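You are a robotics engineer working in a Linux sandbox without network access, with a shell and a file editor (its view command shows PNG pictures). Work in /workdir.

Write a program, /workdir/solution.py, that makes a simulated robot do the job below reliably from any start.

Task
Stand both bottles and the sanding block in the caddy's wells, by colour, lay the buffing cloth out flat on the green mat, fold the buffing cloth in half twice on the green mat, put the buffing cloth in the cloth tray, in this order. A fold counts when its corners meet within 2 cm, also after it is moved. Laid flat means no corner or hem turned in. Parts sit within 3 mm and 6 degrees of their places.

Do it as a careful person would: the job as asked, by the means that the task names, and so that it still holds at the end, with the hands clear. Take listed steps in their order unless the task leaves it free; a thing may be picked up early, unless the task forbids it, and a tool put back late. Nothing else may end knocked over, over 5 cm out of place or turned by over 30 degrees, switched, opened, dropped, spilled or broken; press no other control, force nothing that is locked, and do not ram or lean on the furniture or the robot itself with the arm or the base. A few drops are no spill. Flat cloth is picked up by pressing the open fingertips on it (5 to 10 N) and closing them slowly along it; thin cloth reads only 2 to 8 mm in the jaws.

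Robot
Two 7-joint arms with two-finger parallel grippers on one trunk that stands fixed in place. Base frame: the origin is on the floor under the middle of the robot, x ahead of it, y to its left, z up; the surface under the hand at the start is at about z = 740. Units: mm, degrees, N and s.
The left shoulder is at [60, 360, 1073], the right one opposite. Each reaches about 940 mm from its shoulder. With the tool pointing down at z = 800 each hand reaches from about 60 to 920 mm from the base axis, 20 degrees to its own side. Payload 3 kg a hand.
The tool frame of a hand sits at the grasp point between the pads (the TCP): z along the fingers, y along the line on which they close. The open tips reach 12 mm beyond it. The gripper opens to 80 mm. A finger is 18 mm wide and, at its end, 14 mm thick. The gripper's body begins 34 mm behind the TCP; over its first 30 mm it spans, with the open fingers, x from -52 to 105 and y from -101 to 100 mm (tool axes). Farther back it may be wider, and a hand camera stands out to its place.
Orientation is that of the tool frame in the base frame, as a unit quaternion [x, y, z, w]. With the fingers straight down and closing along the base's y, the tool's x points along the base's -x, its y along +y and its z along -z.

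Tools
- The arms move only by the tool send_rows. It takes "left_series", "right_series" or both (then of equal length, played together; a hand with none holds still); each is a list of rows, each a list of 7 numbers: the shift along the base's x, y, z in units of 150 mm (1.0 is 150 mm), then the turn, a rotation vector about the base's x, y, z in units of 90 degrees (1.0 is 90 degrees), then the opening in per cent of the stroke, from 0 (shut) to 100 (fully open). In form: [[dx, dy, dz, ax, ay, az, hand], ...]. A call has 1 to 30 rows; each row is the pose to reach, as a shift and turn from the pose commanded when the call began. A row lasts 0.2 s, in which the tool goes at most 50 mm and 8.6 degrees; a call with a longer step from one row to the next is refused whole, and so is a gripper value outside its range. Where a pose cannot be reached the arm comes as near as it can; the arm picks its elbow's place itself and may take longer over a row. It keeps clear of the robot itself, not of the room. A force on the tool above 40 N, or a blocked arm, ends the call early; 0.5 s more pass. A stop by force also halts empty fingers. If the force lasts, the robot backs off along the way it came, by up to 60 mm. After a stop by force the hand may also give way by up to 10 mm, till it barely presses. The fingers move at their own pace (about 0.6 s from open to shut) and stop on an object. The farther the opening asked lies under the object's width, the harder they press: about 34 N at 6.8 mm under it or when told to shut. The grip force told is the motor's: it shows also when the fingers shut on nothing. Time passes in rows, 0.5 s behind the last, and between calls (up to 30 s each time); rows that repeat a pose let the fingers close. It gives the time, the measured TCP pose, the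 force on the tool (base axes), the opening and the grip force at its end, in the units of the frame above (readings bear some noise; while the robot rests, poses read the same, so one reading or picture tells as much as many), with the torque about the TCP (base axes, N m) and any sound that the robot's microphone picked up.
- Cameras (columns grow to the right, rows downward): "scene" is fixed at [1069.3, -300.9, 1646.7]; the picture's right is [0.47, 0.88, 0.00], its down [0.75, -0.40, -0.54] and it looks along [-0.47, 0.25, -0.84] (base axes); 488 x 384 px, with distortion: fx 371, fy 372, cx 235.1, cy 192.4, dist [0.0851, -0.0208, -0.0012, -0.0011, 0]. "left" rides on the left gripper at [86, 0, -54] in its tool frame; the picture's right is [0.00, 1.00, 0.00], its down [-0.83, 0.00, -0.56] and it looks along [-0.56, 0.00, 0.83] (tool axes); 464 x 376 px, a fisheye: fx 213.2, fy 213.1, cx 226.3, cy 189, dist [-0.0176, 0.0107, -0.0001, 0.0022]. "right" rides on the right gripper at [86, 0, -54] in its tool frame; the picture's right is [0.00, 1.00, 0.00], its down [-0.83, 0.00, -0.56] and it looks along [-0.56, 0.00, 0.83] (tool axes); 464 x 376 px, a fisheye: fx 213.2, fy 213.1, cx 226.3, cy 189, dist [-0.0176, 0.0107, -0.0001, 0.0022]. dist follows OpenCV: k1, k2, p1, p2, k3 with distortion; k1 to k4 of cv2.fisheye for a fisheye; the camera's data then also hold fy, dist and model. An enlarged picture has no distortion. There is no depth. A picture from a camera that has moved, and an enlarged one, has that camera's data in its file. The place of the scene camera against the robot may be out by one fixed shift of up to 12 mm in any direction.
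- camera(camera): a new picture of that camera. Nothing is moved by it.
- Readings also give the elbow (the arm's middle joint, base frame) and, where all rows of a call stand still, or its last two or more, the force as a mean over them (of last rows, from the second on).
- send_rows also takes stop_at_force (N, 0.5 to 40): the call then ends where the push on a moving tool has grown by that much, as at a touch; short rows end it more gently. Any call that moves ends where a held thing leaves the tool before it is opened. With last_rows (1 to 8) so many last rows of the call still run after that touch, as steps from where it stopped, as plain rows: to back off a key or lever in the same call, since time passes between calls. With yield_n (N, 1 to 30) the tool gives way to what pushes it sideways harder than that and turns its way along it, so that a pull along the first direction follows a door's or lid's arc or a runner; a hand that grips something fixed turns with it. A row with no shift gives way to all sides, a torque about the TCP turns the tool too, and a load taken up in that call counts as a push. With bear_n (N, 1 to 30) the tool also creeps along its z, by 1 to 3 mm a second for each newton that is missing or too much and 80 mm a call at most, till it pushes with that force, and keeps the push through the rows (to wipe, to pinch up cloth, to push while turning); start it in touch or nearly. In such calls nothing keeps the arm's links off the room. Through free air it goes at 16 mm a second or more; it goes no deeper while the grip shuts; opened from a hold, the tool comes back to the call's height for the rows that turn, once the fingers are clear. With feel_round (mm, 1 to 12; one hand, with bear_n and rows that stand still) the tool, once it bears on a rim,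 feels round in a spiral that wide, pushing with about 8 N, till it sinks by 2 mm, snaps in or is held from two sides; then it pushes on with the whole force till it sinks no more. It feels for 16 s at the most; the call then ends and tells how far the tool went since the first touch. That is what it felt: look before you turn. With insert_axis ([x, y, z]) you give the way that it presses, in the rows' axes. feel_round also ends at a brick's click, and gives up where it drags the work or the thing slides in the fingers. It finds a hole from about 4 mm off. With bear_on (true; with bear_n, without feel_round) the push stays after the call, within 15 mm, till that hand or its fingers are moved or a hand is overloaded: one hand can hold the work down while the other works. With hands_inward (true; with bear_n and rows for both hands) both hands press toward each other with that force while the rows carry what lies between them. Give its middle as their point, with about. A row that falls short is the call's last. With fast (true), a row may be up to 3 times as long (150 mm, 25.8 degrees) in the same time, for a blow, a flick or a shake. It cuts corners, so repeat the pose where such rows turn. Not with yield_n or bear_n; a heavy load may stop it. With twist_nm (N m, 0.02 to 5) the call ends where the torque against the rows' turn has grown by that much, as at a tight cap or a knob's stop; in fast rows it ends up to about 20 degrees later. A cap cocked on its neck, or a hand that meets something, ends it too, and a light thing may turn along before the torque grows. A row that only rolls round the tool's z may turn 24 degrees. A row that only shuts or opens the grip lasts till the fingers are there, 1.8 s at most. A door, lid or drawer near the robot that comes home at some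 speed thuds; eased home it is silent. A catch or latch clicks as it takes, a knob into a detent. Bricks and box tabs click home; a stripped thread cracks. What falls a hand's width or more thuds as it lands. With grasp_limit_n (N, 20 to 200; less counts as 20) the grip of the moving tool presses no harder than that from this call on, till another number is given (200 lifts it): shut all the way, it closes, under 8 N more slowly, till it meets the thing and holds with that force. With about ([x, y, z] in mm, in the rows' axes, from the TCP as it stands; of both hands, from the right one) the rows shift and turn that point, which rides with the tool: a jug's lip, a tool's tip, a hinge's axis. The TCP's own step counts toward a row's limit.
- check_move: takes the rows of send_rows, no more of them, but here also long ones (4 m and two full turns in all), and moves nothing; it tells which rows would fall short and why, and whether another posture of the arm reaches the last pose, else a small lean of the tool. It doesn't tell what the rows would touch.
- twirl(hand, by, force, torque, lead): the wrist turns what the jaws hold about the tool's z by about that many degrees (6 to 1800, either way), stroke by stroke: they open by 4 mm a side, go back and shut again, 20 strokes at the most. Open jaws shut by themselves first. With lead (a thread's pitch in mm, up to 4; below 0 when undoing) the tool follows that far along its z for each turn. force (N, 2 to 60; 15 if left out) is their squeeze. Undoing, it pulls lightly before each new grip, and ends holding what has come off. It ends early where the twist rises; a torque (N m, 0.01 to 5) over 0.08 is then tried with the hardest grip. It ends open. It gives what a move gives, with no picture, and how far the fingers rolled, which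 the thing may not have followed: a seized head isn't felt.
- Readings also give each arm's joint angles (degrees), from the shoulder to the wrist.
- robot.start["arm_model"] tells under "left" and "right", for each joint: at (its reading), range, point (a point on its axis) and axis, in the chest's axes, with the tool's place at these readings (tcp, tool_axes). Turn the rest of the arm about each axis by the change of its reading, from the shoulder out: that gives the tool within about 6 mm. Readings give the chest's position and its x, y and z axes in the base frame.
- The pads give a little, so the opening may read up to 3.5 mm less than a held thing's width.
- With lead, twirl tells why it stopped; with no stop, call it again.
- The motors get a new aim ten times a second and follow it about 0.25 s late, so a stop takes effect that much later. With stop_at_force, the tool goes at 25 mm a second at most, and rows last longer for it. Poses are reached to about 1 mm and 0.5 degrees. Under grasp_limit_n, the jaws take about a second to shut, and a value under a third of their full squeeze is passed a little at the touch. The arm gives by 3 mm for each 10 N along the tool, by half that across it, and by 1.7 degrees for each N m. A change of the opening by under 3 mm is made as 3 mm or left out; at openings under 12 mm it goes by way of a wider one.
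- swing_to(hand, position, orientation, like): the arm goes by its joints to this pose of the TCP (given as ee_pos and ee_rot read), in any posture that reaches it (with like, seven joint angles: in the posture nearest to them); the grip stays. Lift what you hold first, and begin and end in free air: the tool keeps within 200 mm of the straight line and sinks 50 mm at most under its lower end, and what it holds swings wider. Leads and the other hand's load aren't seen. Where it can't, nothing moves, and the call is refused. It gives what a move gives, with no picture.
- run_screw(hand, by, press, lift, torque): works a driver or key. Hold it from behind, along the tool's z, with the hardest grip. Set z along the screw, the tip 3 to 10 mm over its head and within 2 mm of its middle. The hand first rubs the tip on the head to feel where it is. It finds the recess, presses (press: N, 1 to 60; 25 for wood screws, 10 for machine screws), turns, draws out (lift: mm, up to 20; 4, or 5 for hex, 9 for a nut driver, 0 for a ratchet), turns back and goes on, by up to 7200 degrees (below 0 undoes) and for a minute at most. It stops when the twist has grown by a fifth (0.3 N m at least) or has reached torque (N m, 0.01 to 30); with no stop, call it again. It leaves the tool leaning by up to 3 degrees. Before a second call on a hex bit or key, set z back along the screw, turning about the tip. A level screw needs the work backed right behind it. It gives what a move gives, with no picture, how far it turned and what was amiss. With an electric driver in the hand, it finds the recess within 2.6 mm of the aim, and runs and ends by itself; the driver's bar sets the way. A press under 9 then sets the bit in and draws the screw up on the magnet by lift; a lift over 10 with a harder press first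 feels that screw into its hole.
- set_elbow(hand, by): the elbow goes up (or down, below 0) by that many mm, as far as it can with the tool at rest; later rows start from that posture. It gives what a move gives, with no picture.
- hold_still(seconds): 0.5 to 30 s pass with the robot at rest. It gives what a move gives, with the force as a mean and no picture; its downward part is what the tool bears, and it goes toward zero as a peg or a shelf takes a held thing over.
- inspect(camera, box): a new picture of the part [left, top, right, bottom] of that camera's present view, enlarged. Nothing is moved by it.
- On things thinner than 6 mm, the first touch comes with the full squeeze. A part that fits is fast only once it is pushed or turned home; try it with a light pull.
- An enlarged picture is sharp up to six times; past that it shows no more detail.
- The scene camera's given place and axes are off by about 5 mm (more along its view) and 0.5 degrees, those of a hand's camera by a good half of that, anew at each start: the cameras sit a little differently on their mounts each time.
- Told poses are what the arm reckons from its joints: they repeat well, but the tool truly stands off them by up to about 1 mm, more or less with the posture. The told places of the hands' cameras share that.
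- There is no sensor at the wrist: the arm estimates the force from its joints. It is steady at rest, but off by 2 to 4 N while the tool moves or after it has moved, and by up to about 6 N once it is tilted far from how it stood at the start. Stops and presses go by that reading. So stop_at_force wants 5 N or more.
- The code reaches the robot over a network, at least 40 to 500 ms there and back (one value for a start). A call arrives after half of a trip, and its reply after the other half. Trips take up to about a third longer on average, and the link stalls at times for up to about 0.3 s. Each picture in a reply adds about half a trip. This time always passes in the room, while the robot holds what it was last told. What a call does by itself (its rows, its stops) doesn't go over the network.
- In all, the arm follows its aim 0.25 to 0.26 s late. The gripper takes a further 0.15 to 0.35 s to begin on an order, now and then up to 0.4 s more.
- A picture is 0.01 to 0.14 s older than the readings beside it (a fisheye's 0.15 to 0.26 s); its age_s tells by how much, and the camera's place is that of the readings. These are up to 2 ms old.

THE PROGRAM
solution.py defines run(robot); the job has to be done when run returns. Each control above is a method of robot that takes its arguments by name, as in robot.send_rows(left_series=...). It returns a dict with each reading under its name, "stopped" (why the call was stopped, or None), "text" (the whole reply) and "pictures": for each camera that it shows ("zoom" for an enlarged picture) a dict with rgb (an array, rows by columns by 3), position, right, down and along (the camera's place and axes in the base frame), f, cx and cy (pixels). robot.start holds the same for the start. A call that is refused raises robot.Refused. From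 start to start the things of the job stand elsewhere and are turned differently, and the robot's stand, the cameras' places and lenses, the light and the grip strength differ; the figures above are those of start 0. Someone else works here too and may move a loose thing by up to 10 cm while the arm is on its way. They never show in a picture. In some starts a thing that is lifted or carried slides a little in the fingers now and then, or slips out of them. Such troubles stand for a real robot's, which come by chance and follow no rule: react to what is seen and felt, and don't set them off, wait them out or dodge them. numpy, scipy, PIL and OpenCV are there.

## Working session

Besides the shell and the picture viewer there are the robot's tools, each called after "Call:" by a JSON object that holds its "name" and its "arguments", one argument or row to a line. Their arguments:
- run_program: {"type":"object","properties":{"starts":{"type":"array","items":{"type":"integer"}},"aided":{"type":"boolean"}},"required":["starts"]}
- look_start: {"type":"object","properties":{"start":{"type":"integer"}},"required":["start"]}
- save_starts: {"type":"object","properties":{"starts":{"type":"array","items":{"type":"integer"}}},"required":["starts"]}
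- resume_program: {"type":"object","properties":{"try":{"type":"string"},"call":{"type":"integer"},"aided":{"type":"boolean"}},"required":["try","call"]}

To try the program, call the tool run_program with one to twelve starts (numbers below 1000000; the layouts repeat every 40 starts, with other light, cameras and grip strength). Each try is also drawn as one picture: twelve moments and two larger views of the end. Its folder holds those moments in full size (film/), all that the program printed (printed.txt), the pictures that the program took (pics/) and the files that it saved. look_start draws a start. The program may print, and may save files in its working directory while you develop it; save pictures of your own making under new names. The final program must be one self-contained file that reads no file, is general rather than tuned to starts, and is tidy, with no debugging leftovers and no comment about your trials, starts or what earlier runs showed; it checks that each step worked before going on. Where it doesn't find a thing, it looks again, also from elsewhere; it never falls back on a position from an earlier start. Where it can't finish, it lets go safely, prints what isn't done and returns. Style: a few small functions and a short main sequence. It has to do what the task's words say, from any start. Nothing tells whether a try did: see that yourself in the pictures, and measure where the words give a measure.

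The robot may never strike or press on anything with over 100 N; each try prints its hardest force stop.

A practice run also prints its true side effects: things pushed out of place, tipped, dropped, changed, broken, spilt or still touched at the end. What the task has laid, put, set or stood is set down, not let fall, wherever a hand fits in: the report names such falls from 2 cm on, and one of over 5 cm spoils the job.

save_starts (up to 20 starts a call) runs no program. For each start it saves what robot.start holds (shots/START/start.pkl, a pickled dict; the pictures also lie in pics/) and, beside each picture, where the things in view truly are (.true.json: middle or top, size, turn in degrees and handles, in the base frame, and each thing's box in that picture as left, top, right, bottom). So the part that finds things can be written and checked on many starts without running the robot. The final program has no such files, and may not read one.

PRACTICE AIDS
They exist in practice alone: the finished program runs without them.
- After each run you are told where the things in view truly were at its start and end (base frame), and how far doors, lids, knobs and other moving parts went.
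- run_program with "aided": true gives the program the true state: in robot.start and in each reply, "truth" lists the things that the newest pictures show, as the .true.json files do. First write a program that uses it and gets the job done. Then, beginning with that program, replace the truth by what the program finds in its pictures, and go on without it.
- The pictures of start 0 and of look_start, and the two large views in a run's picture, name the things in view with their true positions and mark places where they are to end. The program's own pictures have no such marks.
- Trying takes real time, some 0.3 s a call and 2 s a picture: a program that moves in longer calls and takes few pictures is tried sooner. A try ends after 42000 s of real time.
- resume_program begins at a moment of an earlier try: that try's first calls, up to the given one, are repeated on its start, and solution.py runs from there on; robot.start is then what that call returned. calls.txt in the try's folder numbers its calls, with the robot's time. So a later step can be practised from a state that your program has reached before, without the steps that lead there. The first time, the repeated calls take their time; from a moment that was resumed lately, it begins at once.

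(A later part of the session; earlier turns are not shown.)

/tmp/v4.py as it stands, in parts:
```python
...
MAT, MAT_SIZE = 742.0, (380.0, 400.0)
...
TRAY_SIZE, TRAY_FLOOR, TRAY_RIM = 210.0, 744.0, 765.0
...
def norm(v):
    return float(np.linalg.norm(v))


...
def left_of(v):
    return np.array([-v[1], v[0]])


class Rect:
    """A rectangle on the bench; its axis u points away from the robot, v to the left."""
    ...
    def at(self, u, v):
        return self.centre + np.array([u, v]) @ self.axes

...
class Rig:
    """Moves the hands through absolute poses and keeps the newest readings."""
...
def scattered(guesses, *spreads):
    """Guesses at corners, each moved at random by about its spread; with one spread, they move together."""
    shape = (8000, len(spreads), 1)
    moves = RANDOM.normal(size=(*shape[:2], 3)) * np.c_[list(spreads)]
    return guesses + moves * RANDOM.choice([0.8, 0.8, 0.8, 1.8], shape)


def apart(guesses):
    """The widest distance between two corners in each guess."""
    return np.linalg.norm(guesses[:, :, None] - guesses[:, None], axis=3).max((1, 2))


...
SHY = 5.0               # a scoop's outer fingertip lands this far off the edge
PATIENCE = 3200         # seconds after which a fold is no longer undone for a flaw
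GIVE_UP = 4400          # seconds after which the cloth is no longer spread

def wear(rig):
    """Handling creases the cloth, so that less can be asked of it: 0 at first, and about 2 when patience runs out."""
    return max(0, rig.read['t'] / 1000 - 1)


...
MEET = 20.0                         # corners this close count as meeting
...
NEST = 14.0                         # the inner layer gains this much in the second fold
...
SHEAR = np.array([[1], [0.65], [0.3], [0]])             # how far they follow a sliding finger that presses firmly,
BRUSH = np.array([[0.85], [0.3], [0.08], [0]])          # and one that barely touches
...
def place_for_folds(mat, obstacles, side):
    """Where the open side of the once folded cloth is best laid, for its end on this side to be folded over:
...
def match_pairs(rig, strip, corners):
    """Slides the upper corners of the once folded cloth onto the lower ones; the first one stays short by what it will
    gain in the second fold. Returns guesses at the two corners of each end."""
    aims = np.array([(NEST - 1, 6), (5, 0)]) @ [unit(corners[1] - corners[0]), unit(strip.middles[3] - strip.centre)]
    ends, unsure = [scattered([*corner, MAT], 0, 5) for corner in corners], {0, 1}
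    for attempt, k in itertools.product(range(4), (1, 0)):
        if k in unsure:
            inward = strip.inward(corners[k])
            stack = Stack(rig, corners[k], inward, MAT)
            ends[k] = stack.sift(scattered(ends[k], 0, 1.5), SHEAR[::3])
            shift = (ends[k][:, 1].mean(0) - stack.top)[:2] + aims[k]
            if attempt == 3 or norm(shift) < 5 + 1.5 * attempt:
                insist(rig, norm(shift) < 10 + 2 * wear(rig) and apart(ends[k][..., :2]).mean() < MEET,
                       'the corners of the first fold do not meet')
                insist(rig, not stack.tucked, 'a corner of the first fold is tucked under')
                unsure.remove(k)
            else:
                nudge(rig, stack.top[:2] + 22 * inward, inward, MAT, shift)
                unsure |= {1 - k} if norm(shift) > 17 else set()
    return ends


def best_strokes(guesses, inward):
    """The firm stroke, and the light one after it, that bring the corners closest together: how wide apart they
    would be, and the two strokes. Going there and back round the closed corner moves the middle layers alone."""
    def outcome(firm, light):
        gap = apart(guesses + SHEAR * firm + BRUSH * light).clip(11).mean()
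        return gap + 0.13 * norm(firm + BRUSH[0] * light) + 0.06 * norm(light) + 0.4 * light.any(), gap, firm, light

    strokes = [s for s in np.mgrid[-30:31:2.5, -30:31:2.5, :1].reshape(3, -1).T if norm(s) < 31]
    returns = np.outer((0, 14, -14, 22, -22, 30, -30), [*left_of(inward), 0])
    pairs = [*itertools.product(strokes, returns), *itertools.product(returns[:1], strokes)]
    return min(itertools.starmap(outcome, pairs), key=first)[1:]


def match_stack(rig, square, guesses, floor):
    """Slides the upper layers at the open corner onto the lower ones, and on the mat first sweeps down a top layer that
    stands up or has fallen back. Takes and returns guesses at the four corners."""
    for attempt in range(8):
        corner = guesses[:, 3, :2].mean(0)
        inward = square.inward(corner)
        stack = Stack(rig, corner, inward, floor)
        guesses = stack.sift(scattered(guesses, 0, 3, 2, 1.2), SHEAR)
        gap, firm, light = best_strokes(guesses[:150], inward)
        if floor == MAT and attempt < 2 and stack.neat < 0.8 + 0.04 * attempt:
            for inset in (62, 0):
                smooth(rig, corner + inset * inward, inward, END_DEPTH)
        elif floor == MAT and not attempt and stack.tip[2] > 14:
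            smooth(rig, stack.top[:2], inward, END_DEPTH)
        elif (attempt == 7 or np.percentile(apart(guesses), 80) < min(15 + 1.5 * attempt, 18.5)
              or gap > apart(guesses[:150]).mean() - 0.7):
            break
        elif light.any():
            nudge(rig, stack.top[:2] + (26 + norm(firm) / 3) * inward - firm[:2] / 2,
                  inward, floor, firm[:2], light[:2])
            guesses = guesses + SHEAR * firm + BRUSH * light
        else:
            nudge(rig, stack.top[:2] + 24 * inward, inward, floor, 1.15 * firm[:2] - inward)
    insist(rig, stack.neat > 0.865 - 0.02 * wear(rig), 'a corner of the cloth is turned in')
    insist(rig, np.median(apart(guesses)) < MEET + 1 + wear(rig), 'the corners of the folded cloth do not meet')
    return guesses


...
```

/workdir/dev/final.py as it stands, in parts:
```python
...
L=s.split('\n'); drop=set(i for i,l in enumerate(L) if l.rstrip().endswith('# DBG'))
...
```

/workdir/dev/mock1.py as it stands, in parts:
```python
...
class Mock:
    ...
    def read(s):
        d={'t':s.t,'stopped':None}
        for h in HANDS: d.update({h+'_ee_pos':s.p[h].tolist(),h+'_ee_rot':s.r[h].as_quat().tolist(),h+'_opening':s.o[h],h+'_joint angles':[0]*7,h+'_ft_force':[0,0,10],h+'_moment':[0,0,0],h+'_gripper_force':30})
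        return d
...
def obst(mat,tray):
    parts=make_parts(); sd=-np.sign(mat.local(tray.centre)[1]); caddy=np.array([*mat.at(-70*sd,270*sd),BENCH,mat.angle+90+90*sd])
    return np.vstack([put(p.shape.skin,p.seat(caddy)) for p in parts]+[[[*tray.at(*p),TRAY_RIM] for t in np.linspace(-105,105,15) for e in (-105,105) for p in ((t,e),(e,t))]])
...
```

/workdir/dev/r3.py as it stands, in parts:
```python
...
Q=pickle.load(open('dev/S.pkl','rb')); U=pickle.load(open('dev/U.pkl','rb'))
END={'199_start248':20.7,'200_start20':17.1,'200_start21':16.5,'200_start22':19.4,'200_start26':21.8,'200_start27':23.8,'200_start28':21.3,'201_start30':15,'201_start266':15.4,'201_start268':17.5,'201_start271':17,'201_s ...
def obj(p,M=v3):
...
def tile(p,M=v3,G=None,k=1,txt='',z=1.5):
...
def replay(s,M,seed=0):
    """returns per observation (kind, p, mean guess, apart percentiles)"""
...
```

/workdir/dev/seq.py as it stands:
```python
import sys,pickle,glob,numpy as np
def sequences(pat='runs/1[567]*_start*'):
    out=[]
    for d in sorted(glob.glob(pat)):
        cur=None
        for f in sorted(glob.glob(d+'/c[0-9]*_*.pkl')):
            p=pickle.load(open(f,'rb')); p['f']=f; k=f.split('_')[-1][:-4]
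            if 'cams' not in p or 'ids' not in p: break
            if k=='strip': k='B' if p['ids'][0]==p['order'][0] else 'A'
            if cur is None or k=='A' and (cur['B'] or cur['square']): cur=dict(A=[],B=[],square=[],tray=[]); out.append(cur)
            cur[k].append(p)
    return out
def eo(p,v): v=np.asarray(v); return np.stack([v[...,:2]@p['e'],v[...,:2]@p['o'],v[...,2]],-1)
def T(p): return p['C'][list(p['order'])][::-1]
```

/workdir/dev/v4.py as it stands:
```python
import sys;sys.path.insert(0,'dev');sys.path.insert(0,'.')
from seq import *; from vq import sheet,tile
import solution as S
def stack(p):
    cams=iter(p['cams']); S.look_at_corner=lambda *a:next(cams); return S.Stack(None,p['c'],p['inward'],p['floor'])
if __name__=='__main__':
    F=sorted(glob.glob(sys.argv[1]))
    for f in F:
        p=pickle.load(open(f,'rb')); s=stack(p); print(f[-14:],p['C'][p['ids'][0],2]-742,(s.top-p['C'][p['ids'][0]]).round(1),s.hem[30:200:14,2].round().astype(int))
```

```bash
cd /workdir && python3 - <<'E'
import sys; sys.path.insert(0,'dev'); from ed import *
sub('g_fold',"[(NEST - 1, 6), (5, 0)]","[(NEST - 2, 7), (3, 2)]")
fn('g_fold','best_strokes','''
def untidiness(guesses):
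    """How wide apart the corners are; round the limit, each millimetre counts twice."""
    gaps = apart(guesses)
    return np.mean(gaps.clip(11) + gaps.clip(MEET - 2, MEET + 5))


def best_strokes(guesses, inward):
    """The firm stroke, and the light one after it, that bring the corners closest together: what they would gain,
    and the two strokes. Going there and back round the closed corner moves the middle layers alone."""
    def outcome(firm, light):
        gain = before - untidiness(guesses + SHEAR * firm + BRUSH * light)
        return gain - 0.13 * norm(firm + BRUSH[0] * light) - 0.06 * norm(light) - 0.4 * light.any(), gain, firm, light

    before = untidiness(guesses)
    strokes = [s for s in np.mgrid[-30:31:2.5, -30:31:2.5, :1].reshape(3, -1).T if norm(s) < 31]
    returns = np.outer((0, 14, -14, 22, -22, 30, -30), [*left_of(inward), 0])
    pairs = [*itertools.product(strokes, returns), *itertools.product(returns[:1], strokes)]
    return max(itertools.starmap(outcome, pairs), key=first)[1:]
''')
sub('g_fold',"    for attempt in range(8):\n        corner = guesses[:, 3","    for attempt in range(10):\n        corner = guesses[:, 3")
sub('g_fold',"gap, firm, light = best_strokes","gain, firm, light = best_strokes")
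sub('g_fold',"""        elif (attempt == 7 or np.percentile(apart(guesses), 80) < min(15 + 1.5 * attempt, 18.5)
              or gap > apart(guesses[:150]).mean() - 0.7):""","""        elif attempt == 9 or gain < 0.8 or np.percentile(apart(guesses), 80) < min(15 + 1.5 * attempt, 18 + attempt / 4):""")
sub('g_fold',"guesses = guesses + SHEAR * firm + BRUSH * light","guesses = scattered(guesses + SHEAR * firm + BRUSH * light, 0, 3, 2.5, 0)")
sub('g_fold',"np.median(apart(guesses)) < MEET + 1 + wear(rig), 'the corners of the folded cloth do not meet')","np.median(apart(guesses)) < MEET + (wear(rig) - 1) / 2, 'the corners of the folded cloth do not meet')")
sub('e_hold',"PATIENCE = 3200 ","PATIENCE = 4000 ")
sub('e_hold',"GIVE_UP = 4400 ","GIVE_UP = 5000 ")
sub('e_hold',"max(0, rig.read['t'] / 1000 - 1)","max(0, rig.read['t'] - 1000) / 1300")
E
grep -n "wear(\|PATIENCE\|GIVE_UP" src/*.py; python3 dev/final.py /tmp/v4.py; awk 'length>120' /tmp/v4.py; cat dev/mock1.py | head -60
```

```text
src/e_hold.py:7:PATIENCE = 4000         # seconds after which a fold is no longer undone for a flaw
src/e_hold.py:8:GIVE_UP = 5000          # seconds after which the cloth is no longer spread
src/e_hold.py:11:def wear(rig):
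src/e_hold.py:18:    require(condition or rig.read['t'] > PATIENCE, flaw)
src/f_spread.py:242:        tucked_under = quad.blunt > 13.5 + 1.7 * wear(rig)
src/f_spread.py:243:        if not nearly_flat(mat, quad) or turn > 1 and (tucked_under or lies_flat(mat, view, wear(rig) / 2)):
src/f_spread.py:265:        require(rig.read['t'] < GIVE_UP, 'the cloth does not lie flat')
src/f_spread.py:271:        if lies_flat(mat, view, wear(rig) + attempt / 25):
src/g_fold.py:223:                insist(rig, norm(shift) < 10 + 2 * wear(rig) and apart(ends[k][..., :2]).mean() < MEET,
src/g_fold.py:279:    insist(rig, stack.neat > 0.865 - 0.02 * wear(rig), 'a corner of the cloth is turned in')
src/g_fold.py:280:    insist(rig, np.median(apart(guesses)) < MEET + (wear(rig) - 1) / 2, 'the corners of the folded cloth do not meet')
undefined set()
unused ['_', '__init__']
2137 lines; over 130: 0
        elif attempt == 9 or gain < 0.8 or np.percentile(apart(guesses), 80) < min(15 + 1.5 * attempt, 18 + attempt / 4):
import sys,glob,pickle,time,numpy as np
sys.path.insert(0,'/tmp'); import v3; from v3 import *
class Mock:
    class Refused(Exception): pass
    def __init__(s):
        s.p={h:parked(h)[:3].copy() for h in HANDS}; s.r={h:Rot.from_quat([0,1,0,0]) for h in HANDS}; s.o={h:80 for h in HANDS}; s.t=0; s.start=s.read(); s.log=[]
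    def read(s):
        d={'t':s.t,'stopped':None}
        for h in HANDS: d.update({h+'_ee_pos':s.p[h].tolist(),h+'_ee_rot':s.r[h].as_quat().tolist(),h+'_opening':s.o[h],h+'_joint angles':[0]*7,h+'_ft_force':[0,0,10],h+'_moment':[0,0,0],h+'_gripper_force':30})
        return d
    def send_rows(s,**k):
        for h in HANDS:
            if h+'_series' in k:
                R=np.array(k[h+'_series']); assert len(R)<=30; D=np.diff(np.vstack([[0]*7,R]),axis=0)
                assert np.linalg.norm(D[:,:3],axis=1).max()*150<50
                s.p[h]=s.p[h]+150*R[-1,:3]; s.r[h]=Rot.from_rotvec(90*R[-1,3:6],degrees=True)*s.r[h]; s.o[h]=max(3,.8*R[-1,6]); s.log.append((h,s.p[h].round()))
        s.t+=.2*len(R)+.5
        return s.read()
    def swing_to(s,hand,position,orientation,like): s.p[hand]=np.array(position); s.r[hand]=Rot.from_quat(orientation); return s.read()
class Stop(Exception): pass
def obst(mat,tray):
    parts=make_parts(); sd=-np.sign(mat.local(tray.centre)[1]); caddy=np.array([*mat.at(-70*sd,270*sd),BENCH,mat.angle+90+90*sd])
    return np.vstack([put(p.shape.skin,p.seat(caddy)) for p in parts]+[[[*tray.at(*p),TRAY_RIM] for t in np.linspace(-105,105,15) for e in (-105,105) for p in ((t,e),(e,t))]])
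if __name__=='__main__':
  for run in sys.argv[1:]:
    F=sorted(glob.glob(f'runs/{run}/d*_*.pkl'),key=lambda f:int(f.split('/d')[-1].split('_')[0]))
    def load(f):
        cam,t,c,m=pickle.load(open(f,'rb')); mat=Rect(*m); return ClothView(Plan(cam,c,275,MAT+2),mat),mat
    last,mat=load(F[-1]); tray=Rect(last.centre,mat.angle,(210,210))
    S=[f for f in F if f.endswith('_s.pkl')]
    for f in [S[0],S[2],S[-1]]+[f for f in F if 'topc' in f][:2]:
        v,_=load(f); rb=Mock(); rig=Rig(rb); rig.obstacles=obst(mat,tray); what=[]
        def fc(*a):
            if what: raise Stop
            return v
        v3.find_cloth=fc
        v3.trail_by_tip=lambda rig,h,s,p:what.append(('tip',h,mat.local(s[:2]).round(),round(tray.inset(s[:2])),trail_by_tip(rig,h,s,p))) or True
        v3.trail_by_hem=lambda rig,hem,*l:what.append(('hem',hem.whole,hem.inward.round(1),l[1].round(1),trail_by_hem(rig,hem,*l))) or True
        t0=time.time(); side=np.sign(mat.local(tray.centre)[1])
        try: spread_cloth(rig,mat,tray,(tray.at(-74,-side*74) if f==S[-1] else mat.at(-190,-side*HALF)) if f in S else None); what.append('flat')
        except Stop: pass
        print(f,what,round(time.time()-t0,1))
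  rb=Mock(); rig=Rig(rb); p=make_parts()[2]; p.shape=p.shapes[1]; p.place=np.array([600,300,BENCH,30.]); shove(rig,p,way(120),NOTHING); print(rb.log)
```

```bash
cd /workdir && cat src/f_spread.py
```

```text
# ---------------------------------------------------------------- spreading the cloth

TIP_GAP = 56.0          # opening for a pinch at a point of the outline
HEM_GAP, HEM_DEPTH = 38.0, 1.3      # scoop at a hem
END = 16                # from a corner to the middle of a scoop, along the hem
SPARE = 42              # the same for a whole hem: a grip would leave the corners curled
WIDTH = CLOTH - 2 * SPARE


class Hem:
    """A straight stretch of the outline that begins at a corner, with the two points at which it would be lifted.
    The side runs anticlockwise if sense is 1."""

    def __init__(self, side, sense, length, whole, cost):
        self.holds = a, b = side[[SPARE, length - SPARE] if whole else [END, length - (END if length > 110 else 8)]]
        self.tip, self.whole, self.cost, self.spots = side[0], whole, cost, None
        self.middle, self.width, self.inward = (a + b) / 2, norm(b - a), sense * left_of(unit(b - a))
        self.angle = 90 + wrap(heading(b - a) - 90, 180)
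        self.facing = np.sign(-self.inward @ left_of(way(self.angle)))


def likely_hems(view, quad):
    """The sides of a cloth that is nearly open; else the straight edges that cast little shadow, unlike folds."""
    if quad.matches(CLOTH - 6, CLOTH - 6, 32):
        for i in range(4):
            a, b = quad.corners[i - 1], quad.corners[i]
            length = int(norm(b - a))
            side = view.outline[np.linalg.norm(np.linspace(a, b, length)[:, None] - view.outline, axis=2).argmin(1)]
            yield Hem(side, 1, length, True, 60 + 2 * (CLOTH - length + norm(side[0] - a) + norm(side[-1] - b)))
    for corner, k in itertools.product(view.corners, (0, 1)):
        side = corner.sides[k]
        far = min(view.corners, key=lambda c: norm(c.tip - side[:int(CLOTH)][-1]))
        span = norm(far.tip - corner.tip)
        bulge = np.abs((side[:int(span) + 1] - corner.tip) @ left_of(unit(far.tip - corner.tip))).max()
        whole = CLOTH - 24 < span < CLOTH + 12 and bulge < 16
        length = int(span) if whole else min(corner.lengths[k], int(CLOTH))
        light = corner.lights[k][8:max(length - 15, 25)].mean()
        if length >= 100 and light > 0.885 and (corner.doubt < 60 or length > 200):
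            cost = 0.6 * (CLOTH - length) + 1500 * max(0, 0.95 - light) + corner.doubt + (far.doubt if whole else 80)
            yield Hem(side, 1 - 2 * k, length, whole, cost)


def trailing_hems(view, held):
    """The two edges, straight or not, at the corner that trailed behind when the cloth was drawn out to this point."""
    corner = max(view.corners, key=lambda c: norm(c.tip - held))
    for k, length in itertools.product((0, 1), (115, 145, 175)):
        side = corner.sides[k]
        bulge = np.abs((side[:length] - corner.tip) @ left_of(unit(side[length] - corner.tip))).max()
        shade = 1 - corner.lights[k][8:length - 15].mean()
        cost = 200 + 2 * bulge + 200 * shade + 1.5 * max(0, 380 - norm(corner.tip - held))
        yield Hem(side, 1 - 2 * k, length, False, cost)


def step_cost(mat, points):
    """What it costs to have fingertips slide where they could catch the mat's edge."""
    return np.interp(mat.inset(points), (-60, -42, 12, 28), (0, 40, 40, 0)).sum()


def hem_grasp(mat, obstacles, middle, inward, width):
    """The cost and the poses, if any, of a scoop with both hands at a hem; they tilt along it where that helps."""
    angle, best = 90 + wrap(heading(inward), 180), (200, None)
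    for tilt in (0, 7, -7, 16, -16, 26, -26):
        if best[0] > 25 + abs(tilt):
            spots = pair_poses(middle + (HEM_GAP - SHY) * inward, MAT + 15, angle, width, tilt * way(angle))
            cost = max(strain({h: scooping(q, inward, HEM_DEPTH, gap) for h, q in spots.items()}, obstacles, True)
                       for gap in (HEM_GAP, 0))
            best = (cost + abs(tilt), spots) if cost < min(130, best[0] - abs(tilt)) else best
    return best[0] + step_cost(mat, [middle + s * width / 2 * way(angle) for s in (1, -1)]), best[1]


def hem_options(mat, view, obstacles, held):
    trailing = () if held is None else trailing_hems(view, held)
    for hem in itertools.chain(likely_hems(view, Quad(view.outline)), trailing):
        cost, hem.spots = hem_grasp(mat, obstacles, hem.middle, hem.inward, hem.width)
        if hem.spots:
            yield cost + hem.cost, hem


def trail_stations(centre, lead, angle, drag, width):
    """Lays a cloth that hangs by its hem, from the lower edge on. Dragging that edge unrolls what is tucked in."""
    return [pair_poses(centre + run * lead, MAT + z, angle, width) for run, z in
            ((-150 - drag, 320), (-150 - drag, 285), (-125 - drag, 255), (112, 22))]


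def overhang(mat, centre, angle, size):
    """How far a rectangle of cloth would stick out over the mat's edge; below zero it lies within."""
    return -mat.inset(put(box_body(*size, 0, 0), [*centre, 0, angle])[:, :2]).min()


def edge_cost(mat, centre, angle):
    return np.interp(overhang(mat, centre, angle, (CLOTH, CLOTH)), (-40, -10, 10, 100), (0, 25, 130, 300))


def easiest_lay(lays, width, obstacles):
    return min(lays, key=lambda lay: lay[0] + sum(strain(s, obstacles) for s in trail_stations(*lay[1], width)[::3]))[1]


def next_hem_cost(mat, obstacles, centre, out):
    """How hard it would be to take the hem on one side of a cloth that lies open round a point."""
    aside = np.abs(mat.local(put(box_body(CLOTH, CLOTH, 0, 0), [*centre, 0, heading(out)])[:, :2])[:, 1]).max()
    return (1.5 * hem_grasp(mat, obstacles, centre + (HALF + 10) * out, -out, WIDTH)[0] + max(0, aside - 200)
            + 0.1 * norm(centre - mat.centre))


def square_lays(mat, hem):
    """Ways to lay the cloth out on the mat by a whole hem, which leads the way that it faces."""
    angles = mat.angle + np.arange(30, 151, 15)
    for angle, u, v, drag in itertools.product(angles, (0, -15, -30), (-35, 0, 35), (10, 35, 70)):
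        if 40 < angle < 140:
            cost = edge_cost(mat, mat.at(u, v), angle) + 0.5 * (70 - drag)
            yield cost, (mat.at(u, v), hem.facing * left_of(way(angle)), angle, drag)


def outward_lays(mat, obstacles, hem):
    """Ways to lay a whole hem away from the robot, so that the opposite hem can be taken next."""
    angles = mat.angle + np.array([75, 90, 105])
    for angle, u, v in itertools.product(angles, (0, -15, -35, -110, -140), (-50, -25, 0, 25, 50)):
        cost = next_hem_cost(mat, obstacles, mat.at(u, v), way(angle + 90)) + edge_cost(mat, mat.at(u, v), angle)
        yield cost + (600 if hem.facing > 0 else 120), (mat.at(u, v), way(angle - 90), angle, 70)


def slanting_lays(mat, obstacles, hem):
    """Ways to lay the cloth by part of a hem, so that the held corner's other hem can be taken next."""
    for angle, u, v in itertools.product((38, 52, 128, 142), (0, -50, -100, -140), (-40, 0, 40)):
        out = way(angle) * np.sign((hem.holds[0] - hem.middle) @ way(hem.angle))
        cost = next_hem_cost(mat, obstacles, mat.at(u, v), out)
        centre = mat.at(u, v) + (HALF - norm(hem.tip - hem.middle)) * out
        for side in (1, -1):
            yield cost + 40 * (side != hem.facing), (centre, side * left_of(way(angle)), angle, 25)


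def trail_by_hem(rig, hem, centre, lead, angle, drag):
    """Scoops up a hem at two points, lifts the cloth clear and lays it down again."""
    lift = [pair_poses(hem.middle + 60 * hem.inward, MAT + 150, hem.angle, hem.width),
            *swing(hem.middle + 90 * hem.inward, hem.angle, centre - (150 + drag) * lead, angle, MAT + 320, hem.width)]
    return (quick_scoop(rig, hem.spots, hem.inward, HEM_DEPTH, HEM_GAP) and carry(rig, lift, step=35, hold=5)
            and carry(rig, trail_stations(centre, lead, angle, drag, hem.width)[1:]))


def lane_cost(mat, obstacles, centre, angle):
    """How hard it would be to take the hems that may show once the cloth is drawn out along a line."""
    cost = 2 * max(0, np.abs(mat.local([centre + s * 200 * way(angle) for s in (1, -1)])[:, 1]).max() - 185)
    cost += 4 * max(0, 125 - np.linalg.norm(obstacles - [*(centre + 180 * way(angle)), MAT + 90], axis=1).min())
    hems = (-190, 45, 130, 0.4), (190, 165, CLOTH, 0.2)
    for side, (run, slant, length, chance) in itertools.product((1, -1), hems):
        along = way(angle + side * slant)
        middle = centre + run * way(angle) + length / 2 * along
        cost += chance * hem_grasp(mat, obstacles, middle, side * np.sign(run) * left_of(along),
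                                   min(length - 2 * END, WIDTH))[0]
    return cost + 0.1 * norm(centre - mat.centre)


def pinch_points(view, tray, folded, sideways):
    """Places for a pinch at the corners of the outline, with the way inward and a cost; far and thin corners cost
    least. A folded cloth, or one in the tray, is pinched well inside, which takes its top layer and spares the tray."""
    for c in view.corners:
        inset = np.clip(20 / np.tan(np.radians(c.sharpness / 2)), 20, 35) if sideways else 22
        xy = c.tip + (62 if folded or tray.inset(c.tip) > 0 else inset) * c.inward
        cost = max(0, c.sharpness - 90) - norm(c.tip - view.centre) - 300 * np.mean(c.light)
        yield xy, c.inward, cost + 100 * max(0, 48 - abs(tray.inset(xy)))


def tip_options(mat, points, obstacles, lane, variant):
    """Ways to lift the cloth by one point of its outline and to draw it along a lane, so that its farthest corner
    trails behind. The variants differ in how it is pinched and how it is turned as it hangs."""
    lead = way(lane[1])
    start = lane[0] - 210 * lead
    for (xy, inward, extra), hand, flip in itertools.product(points, HANDS, (0, 180)):
        turn = flip + 90 * (variant % 2)
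        yaw = yaw_for(hand, xy, heading(inward) + turn)
        spots = (resting(pose(xy, 0, yaw, tilt * way(yaw), TIP_GAP), MAT) for tilt in (0, 20, -20))
        cost, spot = min(((awkwardness(hand, q, obstacles) + norm(q[4:6]), q) for q in spots), key=first)
        top = pose(start, MAT + 440, yaw_for(hand, lane[0], heading(-lead) + turn + 55 * (variant // 2 % 3)), gap=0)
        path = [changed(spot, xy=xy + 60 * inward, z=MAT + 260, gap=0), top, changed(top, z=top[2] - 45),
                changed(top, xy=start + 50 * lead, z=top[2] - 85), changed(top, xy=start + 390 * lead, z=MAT + 35)]
        cost += sum(strain({hand: q}, obstacles) + max(0, -SIDE[hand] * q[1] - 100) for q in path[1::3])
        yield cost + extra + step_cost(mat, [xy]), (hand, spot, path)


def trail_by_tip(rig, hand, spot, path):
    stations = [{hand: q} for q in path]
    return pinch(rig, {hand: spot}, 10) and carry(rig, stations[:2], step=45, hold=5) and carry(rig, stations[2:])


def nearly_flat(mat, quad):
    return quad.matches(CLOTH - 10, CLOTH - 10, 36) and mat.inset(quad.middles).min() > -15


def lies_flat(mat, view, slack):
    quad, on_mat = Quad(view.outline), np.mean(mat.inset(view.plan.points[view.mask.ravel(), :2]) > 0)
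    return (on_mat > 0.965 and view.area / CLOTH ** 2 > 0.965 - 0.015 * slack
            and quad.matches(CLOTH, CLOTH, 14 + 3 * slack) and quad.blunt < 10.5 + 1.7 * slack)


def rolled_edges(view, quad):
    """The curled corners and rolled hems of an open cloth: a point of the edge and the way inward for each."""
    curls, distances = view.curls(), np.linalg.norm(quad.corners[:, None] - view.outline, axis=2)
    found = [(c, quad.inward(c)) for c, d in zip(quad.corners, distances)
             if d.min() > 8 and curls[d < d.min() + 14].max() > 0.17]
    for i in np.argsort(-curls)[:np.sum(curls > 0.2)]:
        middle = min(quad.middles, key=lambda m: norm(m - view.outline[i]))
        inward = unit(quad.centre - middle)
        edge = middle + np.clip((view.outline[i] - middle) @ left_of(inward), 26 - HALF, HALF - 26) * left_of(inward)
        if all(norm(edge - other) > 60 for other, _ in found):
            found.append((edge, inward))
    return found[:4]


def slack_lines(view, quad):
    """The lines across an open cloth that waves have shortened most: by how much, and their two ends."""
    lines = []
    for k, share in itertools.product((0, 1), (0.09, 0.5, 0.91)):
        c = np.roll(quad.corners, k, axis=0)
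        a, b = (view.outline[np.linalg.norm(view.outline - p, axis=1).argmin()]
                for p in c[[0, 3]] + share * (c[[1, 2]] - c[[0, 3]]))
        lines.append((CLOTH - norm(b - a), a, b))
    log('  slack', [round(line[0]) for line in lines])
    return [line for line in sorted(lines, key=first, reverse=True)[:3] if line[0] > 7]


def unroll_edges(rig, view, quad):
    edges = rolled_edges(view, quad)
    for edge, inward in edges:
        smooth(rig, edge, inward, HEM_DEPTH)
    return edges


def draw_out_waves(rig, view, quad):
    lines = slack_lines(view, quad)
    for slack, a, b in lines:
        for end, inward in ((a, unit(b - a)), (b, unit(a - b))):
            nudge(rig, end + 24 * inward, inward, MAT, -min(slack + 3, 22) * inward)
    return lines


def smooth_out(rig, mat, tray, view):
    """Mends the small flaws of a cloth that is nearly flat. Returns a new view of it."""
    for turn, mend in enumerate((unroll_edges, draw_out_waves) * 2):
        quad = Quad(view.outline)
        tucked_under = quad.blunt > 13.5 + 1.7 * wear(rig)
        if not nearly_flat(mat, quad) or turn > 1 and (tucked_under or lies_flat(mat, view, wear(rig) / 2)):
            break
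        dbg_smooth(rig, view, quad)
        if mend(rig, view, quad):
            view = find_cloth(rig, mat, tray)
            dbg(rig, 'topc', view)
    return view


def spread_cloth(rig, mat, tray, corner=None):
    """Lifts and lays the cloth till it lies flat on the mat. A folded cloth is first taken at its open corner.
    Returns its sides."""
    obstacles = rig.obstacles
    lanes = sorted(((mat.at(u, v), mat.angle + turn) for u in (0, -60, -120, -170) for v in (-50, 0, 50)
                    for turn in range(-90, 91, 30)), key=lambda lane: lane_cost(mat, obstacles, *lane))
    missed, drawn_to, by_tip, by_hem, by_whole = [], None, 0, 0, 0

    def penalty(xy):
        astray = norm(xy[:2] - corner) if folded else 0
        return 170 * sum(norm(xy[:2] - m[:2]) < 45 for m in missed) + 9 * astray

    for attempt in itertools.count():
        require(rig.read['t'] < GIVE_UP, 'the cloth does not lie flat')
        require(len(missed) < 16, 'the cloth cannot be lifted')
        view = find_cloth(rig, mat, tray)
        dbg(rig, 'top', view)
        view = smooth_out(rig, mat, tray, view)
        dbg_round(rig)
        if lies_flat(mat, view, wear(rig) + attempt / 25):
            return Quad(view.outline)
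        folded = corner is not None and not attempt and view.area < 0.6 * CLOTH ** 2
        cost, hem = min(((c + penalty(h.middle), h) for c, h in hem_options(mat, view, obstacles, drawn_to)),
                        key=first, default=(np.inf, None))
        by_hem += 1
        if (folded or tray.inset(view.outline).max() > 25 or cost > 330 + 5 * attempt
                or by_hem > (16 if view.area > 0.8 * CLOTH ** 2 else 3)):
            lane, points = lanes[by_tip % 3], pinch_points(view, tray, folded, by_tip % 2)
            hand, spot, path = min(tip_options(mat, points, obstacles, lane, by_tip),
                                   key=lambda o: o[0] + penalty(o[1][1]))[1]
            log('  -> tip', '.', mat.local(lane[0]).round(), round(lane[1] - mat.angle))
            done, place, by_tip, by_hem, by_whole = trail_by_tip(rig, hand, spot, path), spot, by_tip + 1, 0, 0
        else:
            if nearly_flat(mat, Quad(view.outline)):      # what smoothing has not mended lies underneath
                hem.facing, by_whole = -hem.facing, 0
            by_whole = (by_whole + 1) % 3 if hem.whole else 0
            lays = slanting_lays(mat, obstacles, hem)
            if by_whole:
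                lays = itertools.chain(square_lays(mat, hem), outward_lays(mat, obstacles, hem))
            lay = easiest_lay(lays, hem.width, obstacles)
            log('  ->', ('slant', 'SQUARE', 'SQUARE')[by_whole], f'{cost:.0f}w{hem.width:.0f}', hem.middle.round(), round(hem.angle), mat.local(lay[0]).round(), round(heading(lay[1])), round(lay[2]), lay[3])
            done, place = trail_by_hem(rig, hem, *lay), hem.middle
        held = [rig.pos(h)[:2] for h in HANDS if rig.aim[h][6] < 1]
        if done:
            let_go(rig, [h for h in HANDS if rig.aim[h][6] < 1])
        drawn_to = held[0] if done and by_hem == 0 else None
        missed = (held if by_hem == 0 and by_tip % 4 != 1 else []) if done else missed + [place]
        put_down(rig, mat)
```

```bash
cd /workdir && python3 - <<'E'
import sys; sys.path.insert(0,'dev'); from ed import *
sub('g_fold',"""np.percentile(apart(guesses), 80) < min(15 + 1.5 * attempt, 18 + attempt / 4):""","""np.percentile(apart(guesses), 80) < MEET - 5 / (1 + attempt):""")
E
python3 dev/final.py /tmp/v4.py; awk 'length>120' /tmp/v4.py; cat > dev/r19.py <<'E'
import sys; sys.path.insert(0,'dev'); from r10 import *
import v4, time
from mock1 import Mock
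for r in ('200_start26','201_start33','201_start34','200_start27','201_start35'):
    s=U['runs/'+r][-1]; o=replay(s,v4)
    for k in ('square','tray'):
        e=[e for e in o if e[0]==k][-1]; p=s[k][-1]; G=np.tile(e[5],(54,1,1))[:8000]
        st=obj(p,v4); St=v4.Stack; v4.Stack=lambda *a:st
        rig=v4.Rig(Mock()); n0=v4.nudge; L=[]
        def nd(rig,xy,i,f,firm,*l): L.append((firm.round().tolist(),[x.round().tolist() for x in l])); return n0(rig,xy,i,f,firm,*l)
        v4.nudge=nd
        class Sq: inward=lambda s,c:p['inward']
        t=time.time()
        try: res=np.median(v4.apart(v4.match_stack(rig,Sq(),G,MAT if k=='square' else TRAY_FLOOR)))
        except v4.Failed as x: res=x
        print(r,k,res,L[:3],len(L),round(time.time()-t,1)); v4.Stack=St; v4.nudge=n0
from mock1 import obst
for c,a,sd in (((725,62),-10,1),((700,-40),8,-1)):
    mat=v4.Rect(c,a,MAT_SIZE); tray=v4.Rect(mat.at(0,sd*350),a,(210,210)); t=time.time()
    print([M.place_for_folds(mat,obst(mat,tray),sd) for M in (v3,v4)],time.time()-t)
E
python3 dev/r19.py
```

```text
undefined set()
unused ['_', '__init__']
2137 lines; over 130: 0
200_start26 square the corners of the folded cloth do not meet [([-12.0, -22.0], [[16.0, 25.0]]), ([-12.0, -22.0], [[16.0, 25.0]]), ([-15.0, -22.0], [[16.0, 25.0]])] 5 2.4
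200_start26 tray the corners of the folded cloth do not meet [([-22.0, -8.0], [[26.0, 16.0]]), ([-22.0, -8.0], [[26.0, 16.0]]), ([-15.0, -2.0], [[19.0, 12.0]])] 9 4.1
201_start33 square the corners of the folded cloth do not meet [([-2.0, -10.0], [[8.0, 12.0]])] 1 1.2
201_start33 tray the corners of the folded cloth do not meet [([-22.0, -12.0], [[27.0, 14.0]]), ([-15.0, -10.0], [[19.0, 10.0]]), ([-15.0, -10.0], [[19.0, 10.0]])] 9 4.0
201_start34 square 13.25328776386036 [] 0 0.4
201_start34 tray the corners of the folded cloth do not meet [] 0 0.4
200_start27 square 16.526543773879965 [([2.0, 5.0], []), ([2.0, 5.0], []), ([2.0, 5.0], [])] 4 1.9
200_start27 tray the corners of the folded cloth do not meet [([-22.0, 18.0], [[26.0, -15.0]]), ([-22.0, 18.0], [[26.0, -15.0]]), ([-20.0, 18.0], [[26.0, -15.0]])] 9 4.0
201_start35 square 13.16136650192594 [] 0 0.4
201_start35 tray 11.640374270753647 [] 0 0.4
[(array([596.52879617,  44.035875  ]), 104), (array([596.52879617,  44.035875  ]), 104)] 19.593417167663574
[(array([587.33425079, -31.5982767 ]), 74), (array([587.33425079, -31.5982767 ]), 74)] 14.634231805801392
```

```bash
cd /workdir && python3 dev/final.py && cp solution.py old/final_v4.py && cp -r src src_bak207
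```

```text
undefined set()
unused ['_', '__init__']
2137 lines; over 130: 0
```

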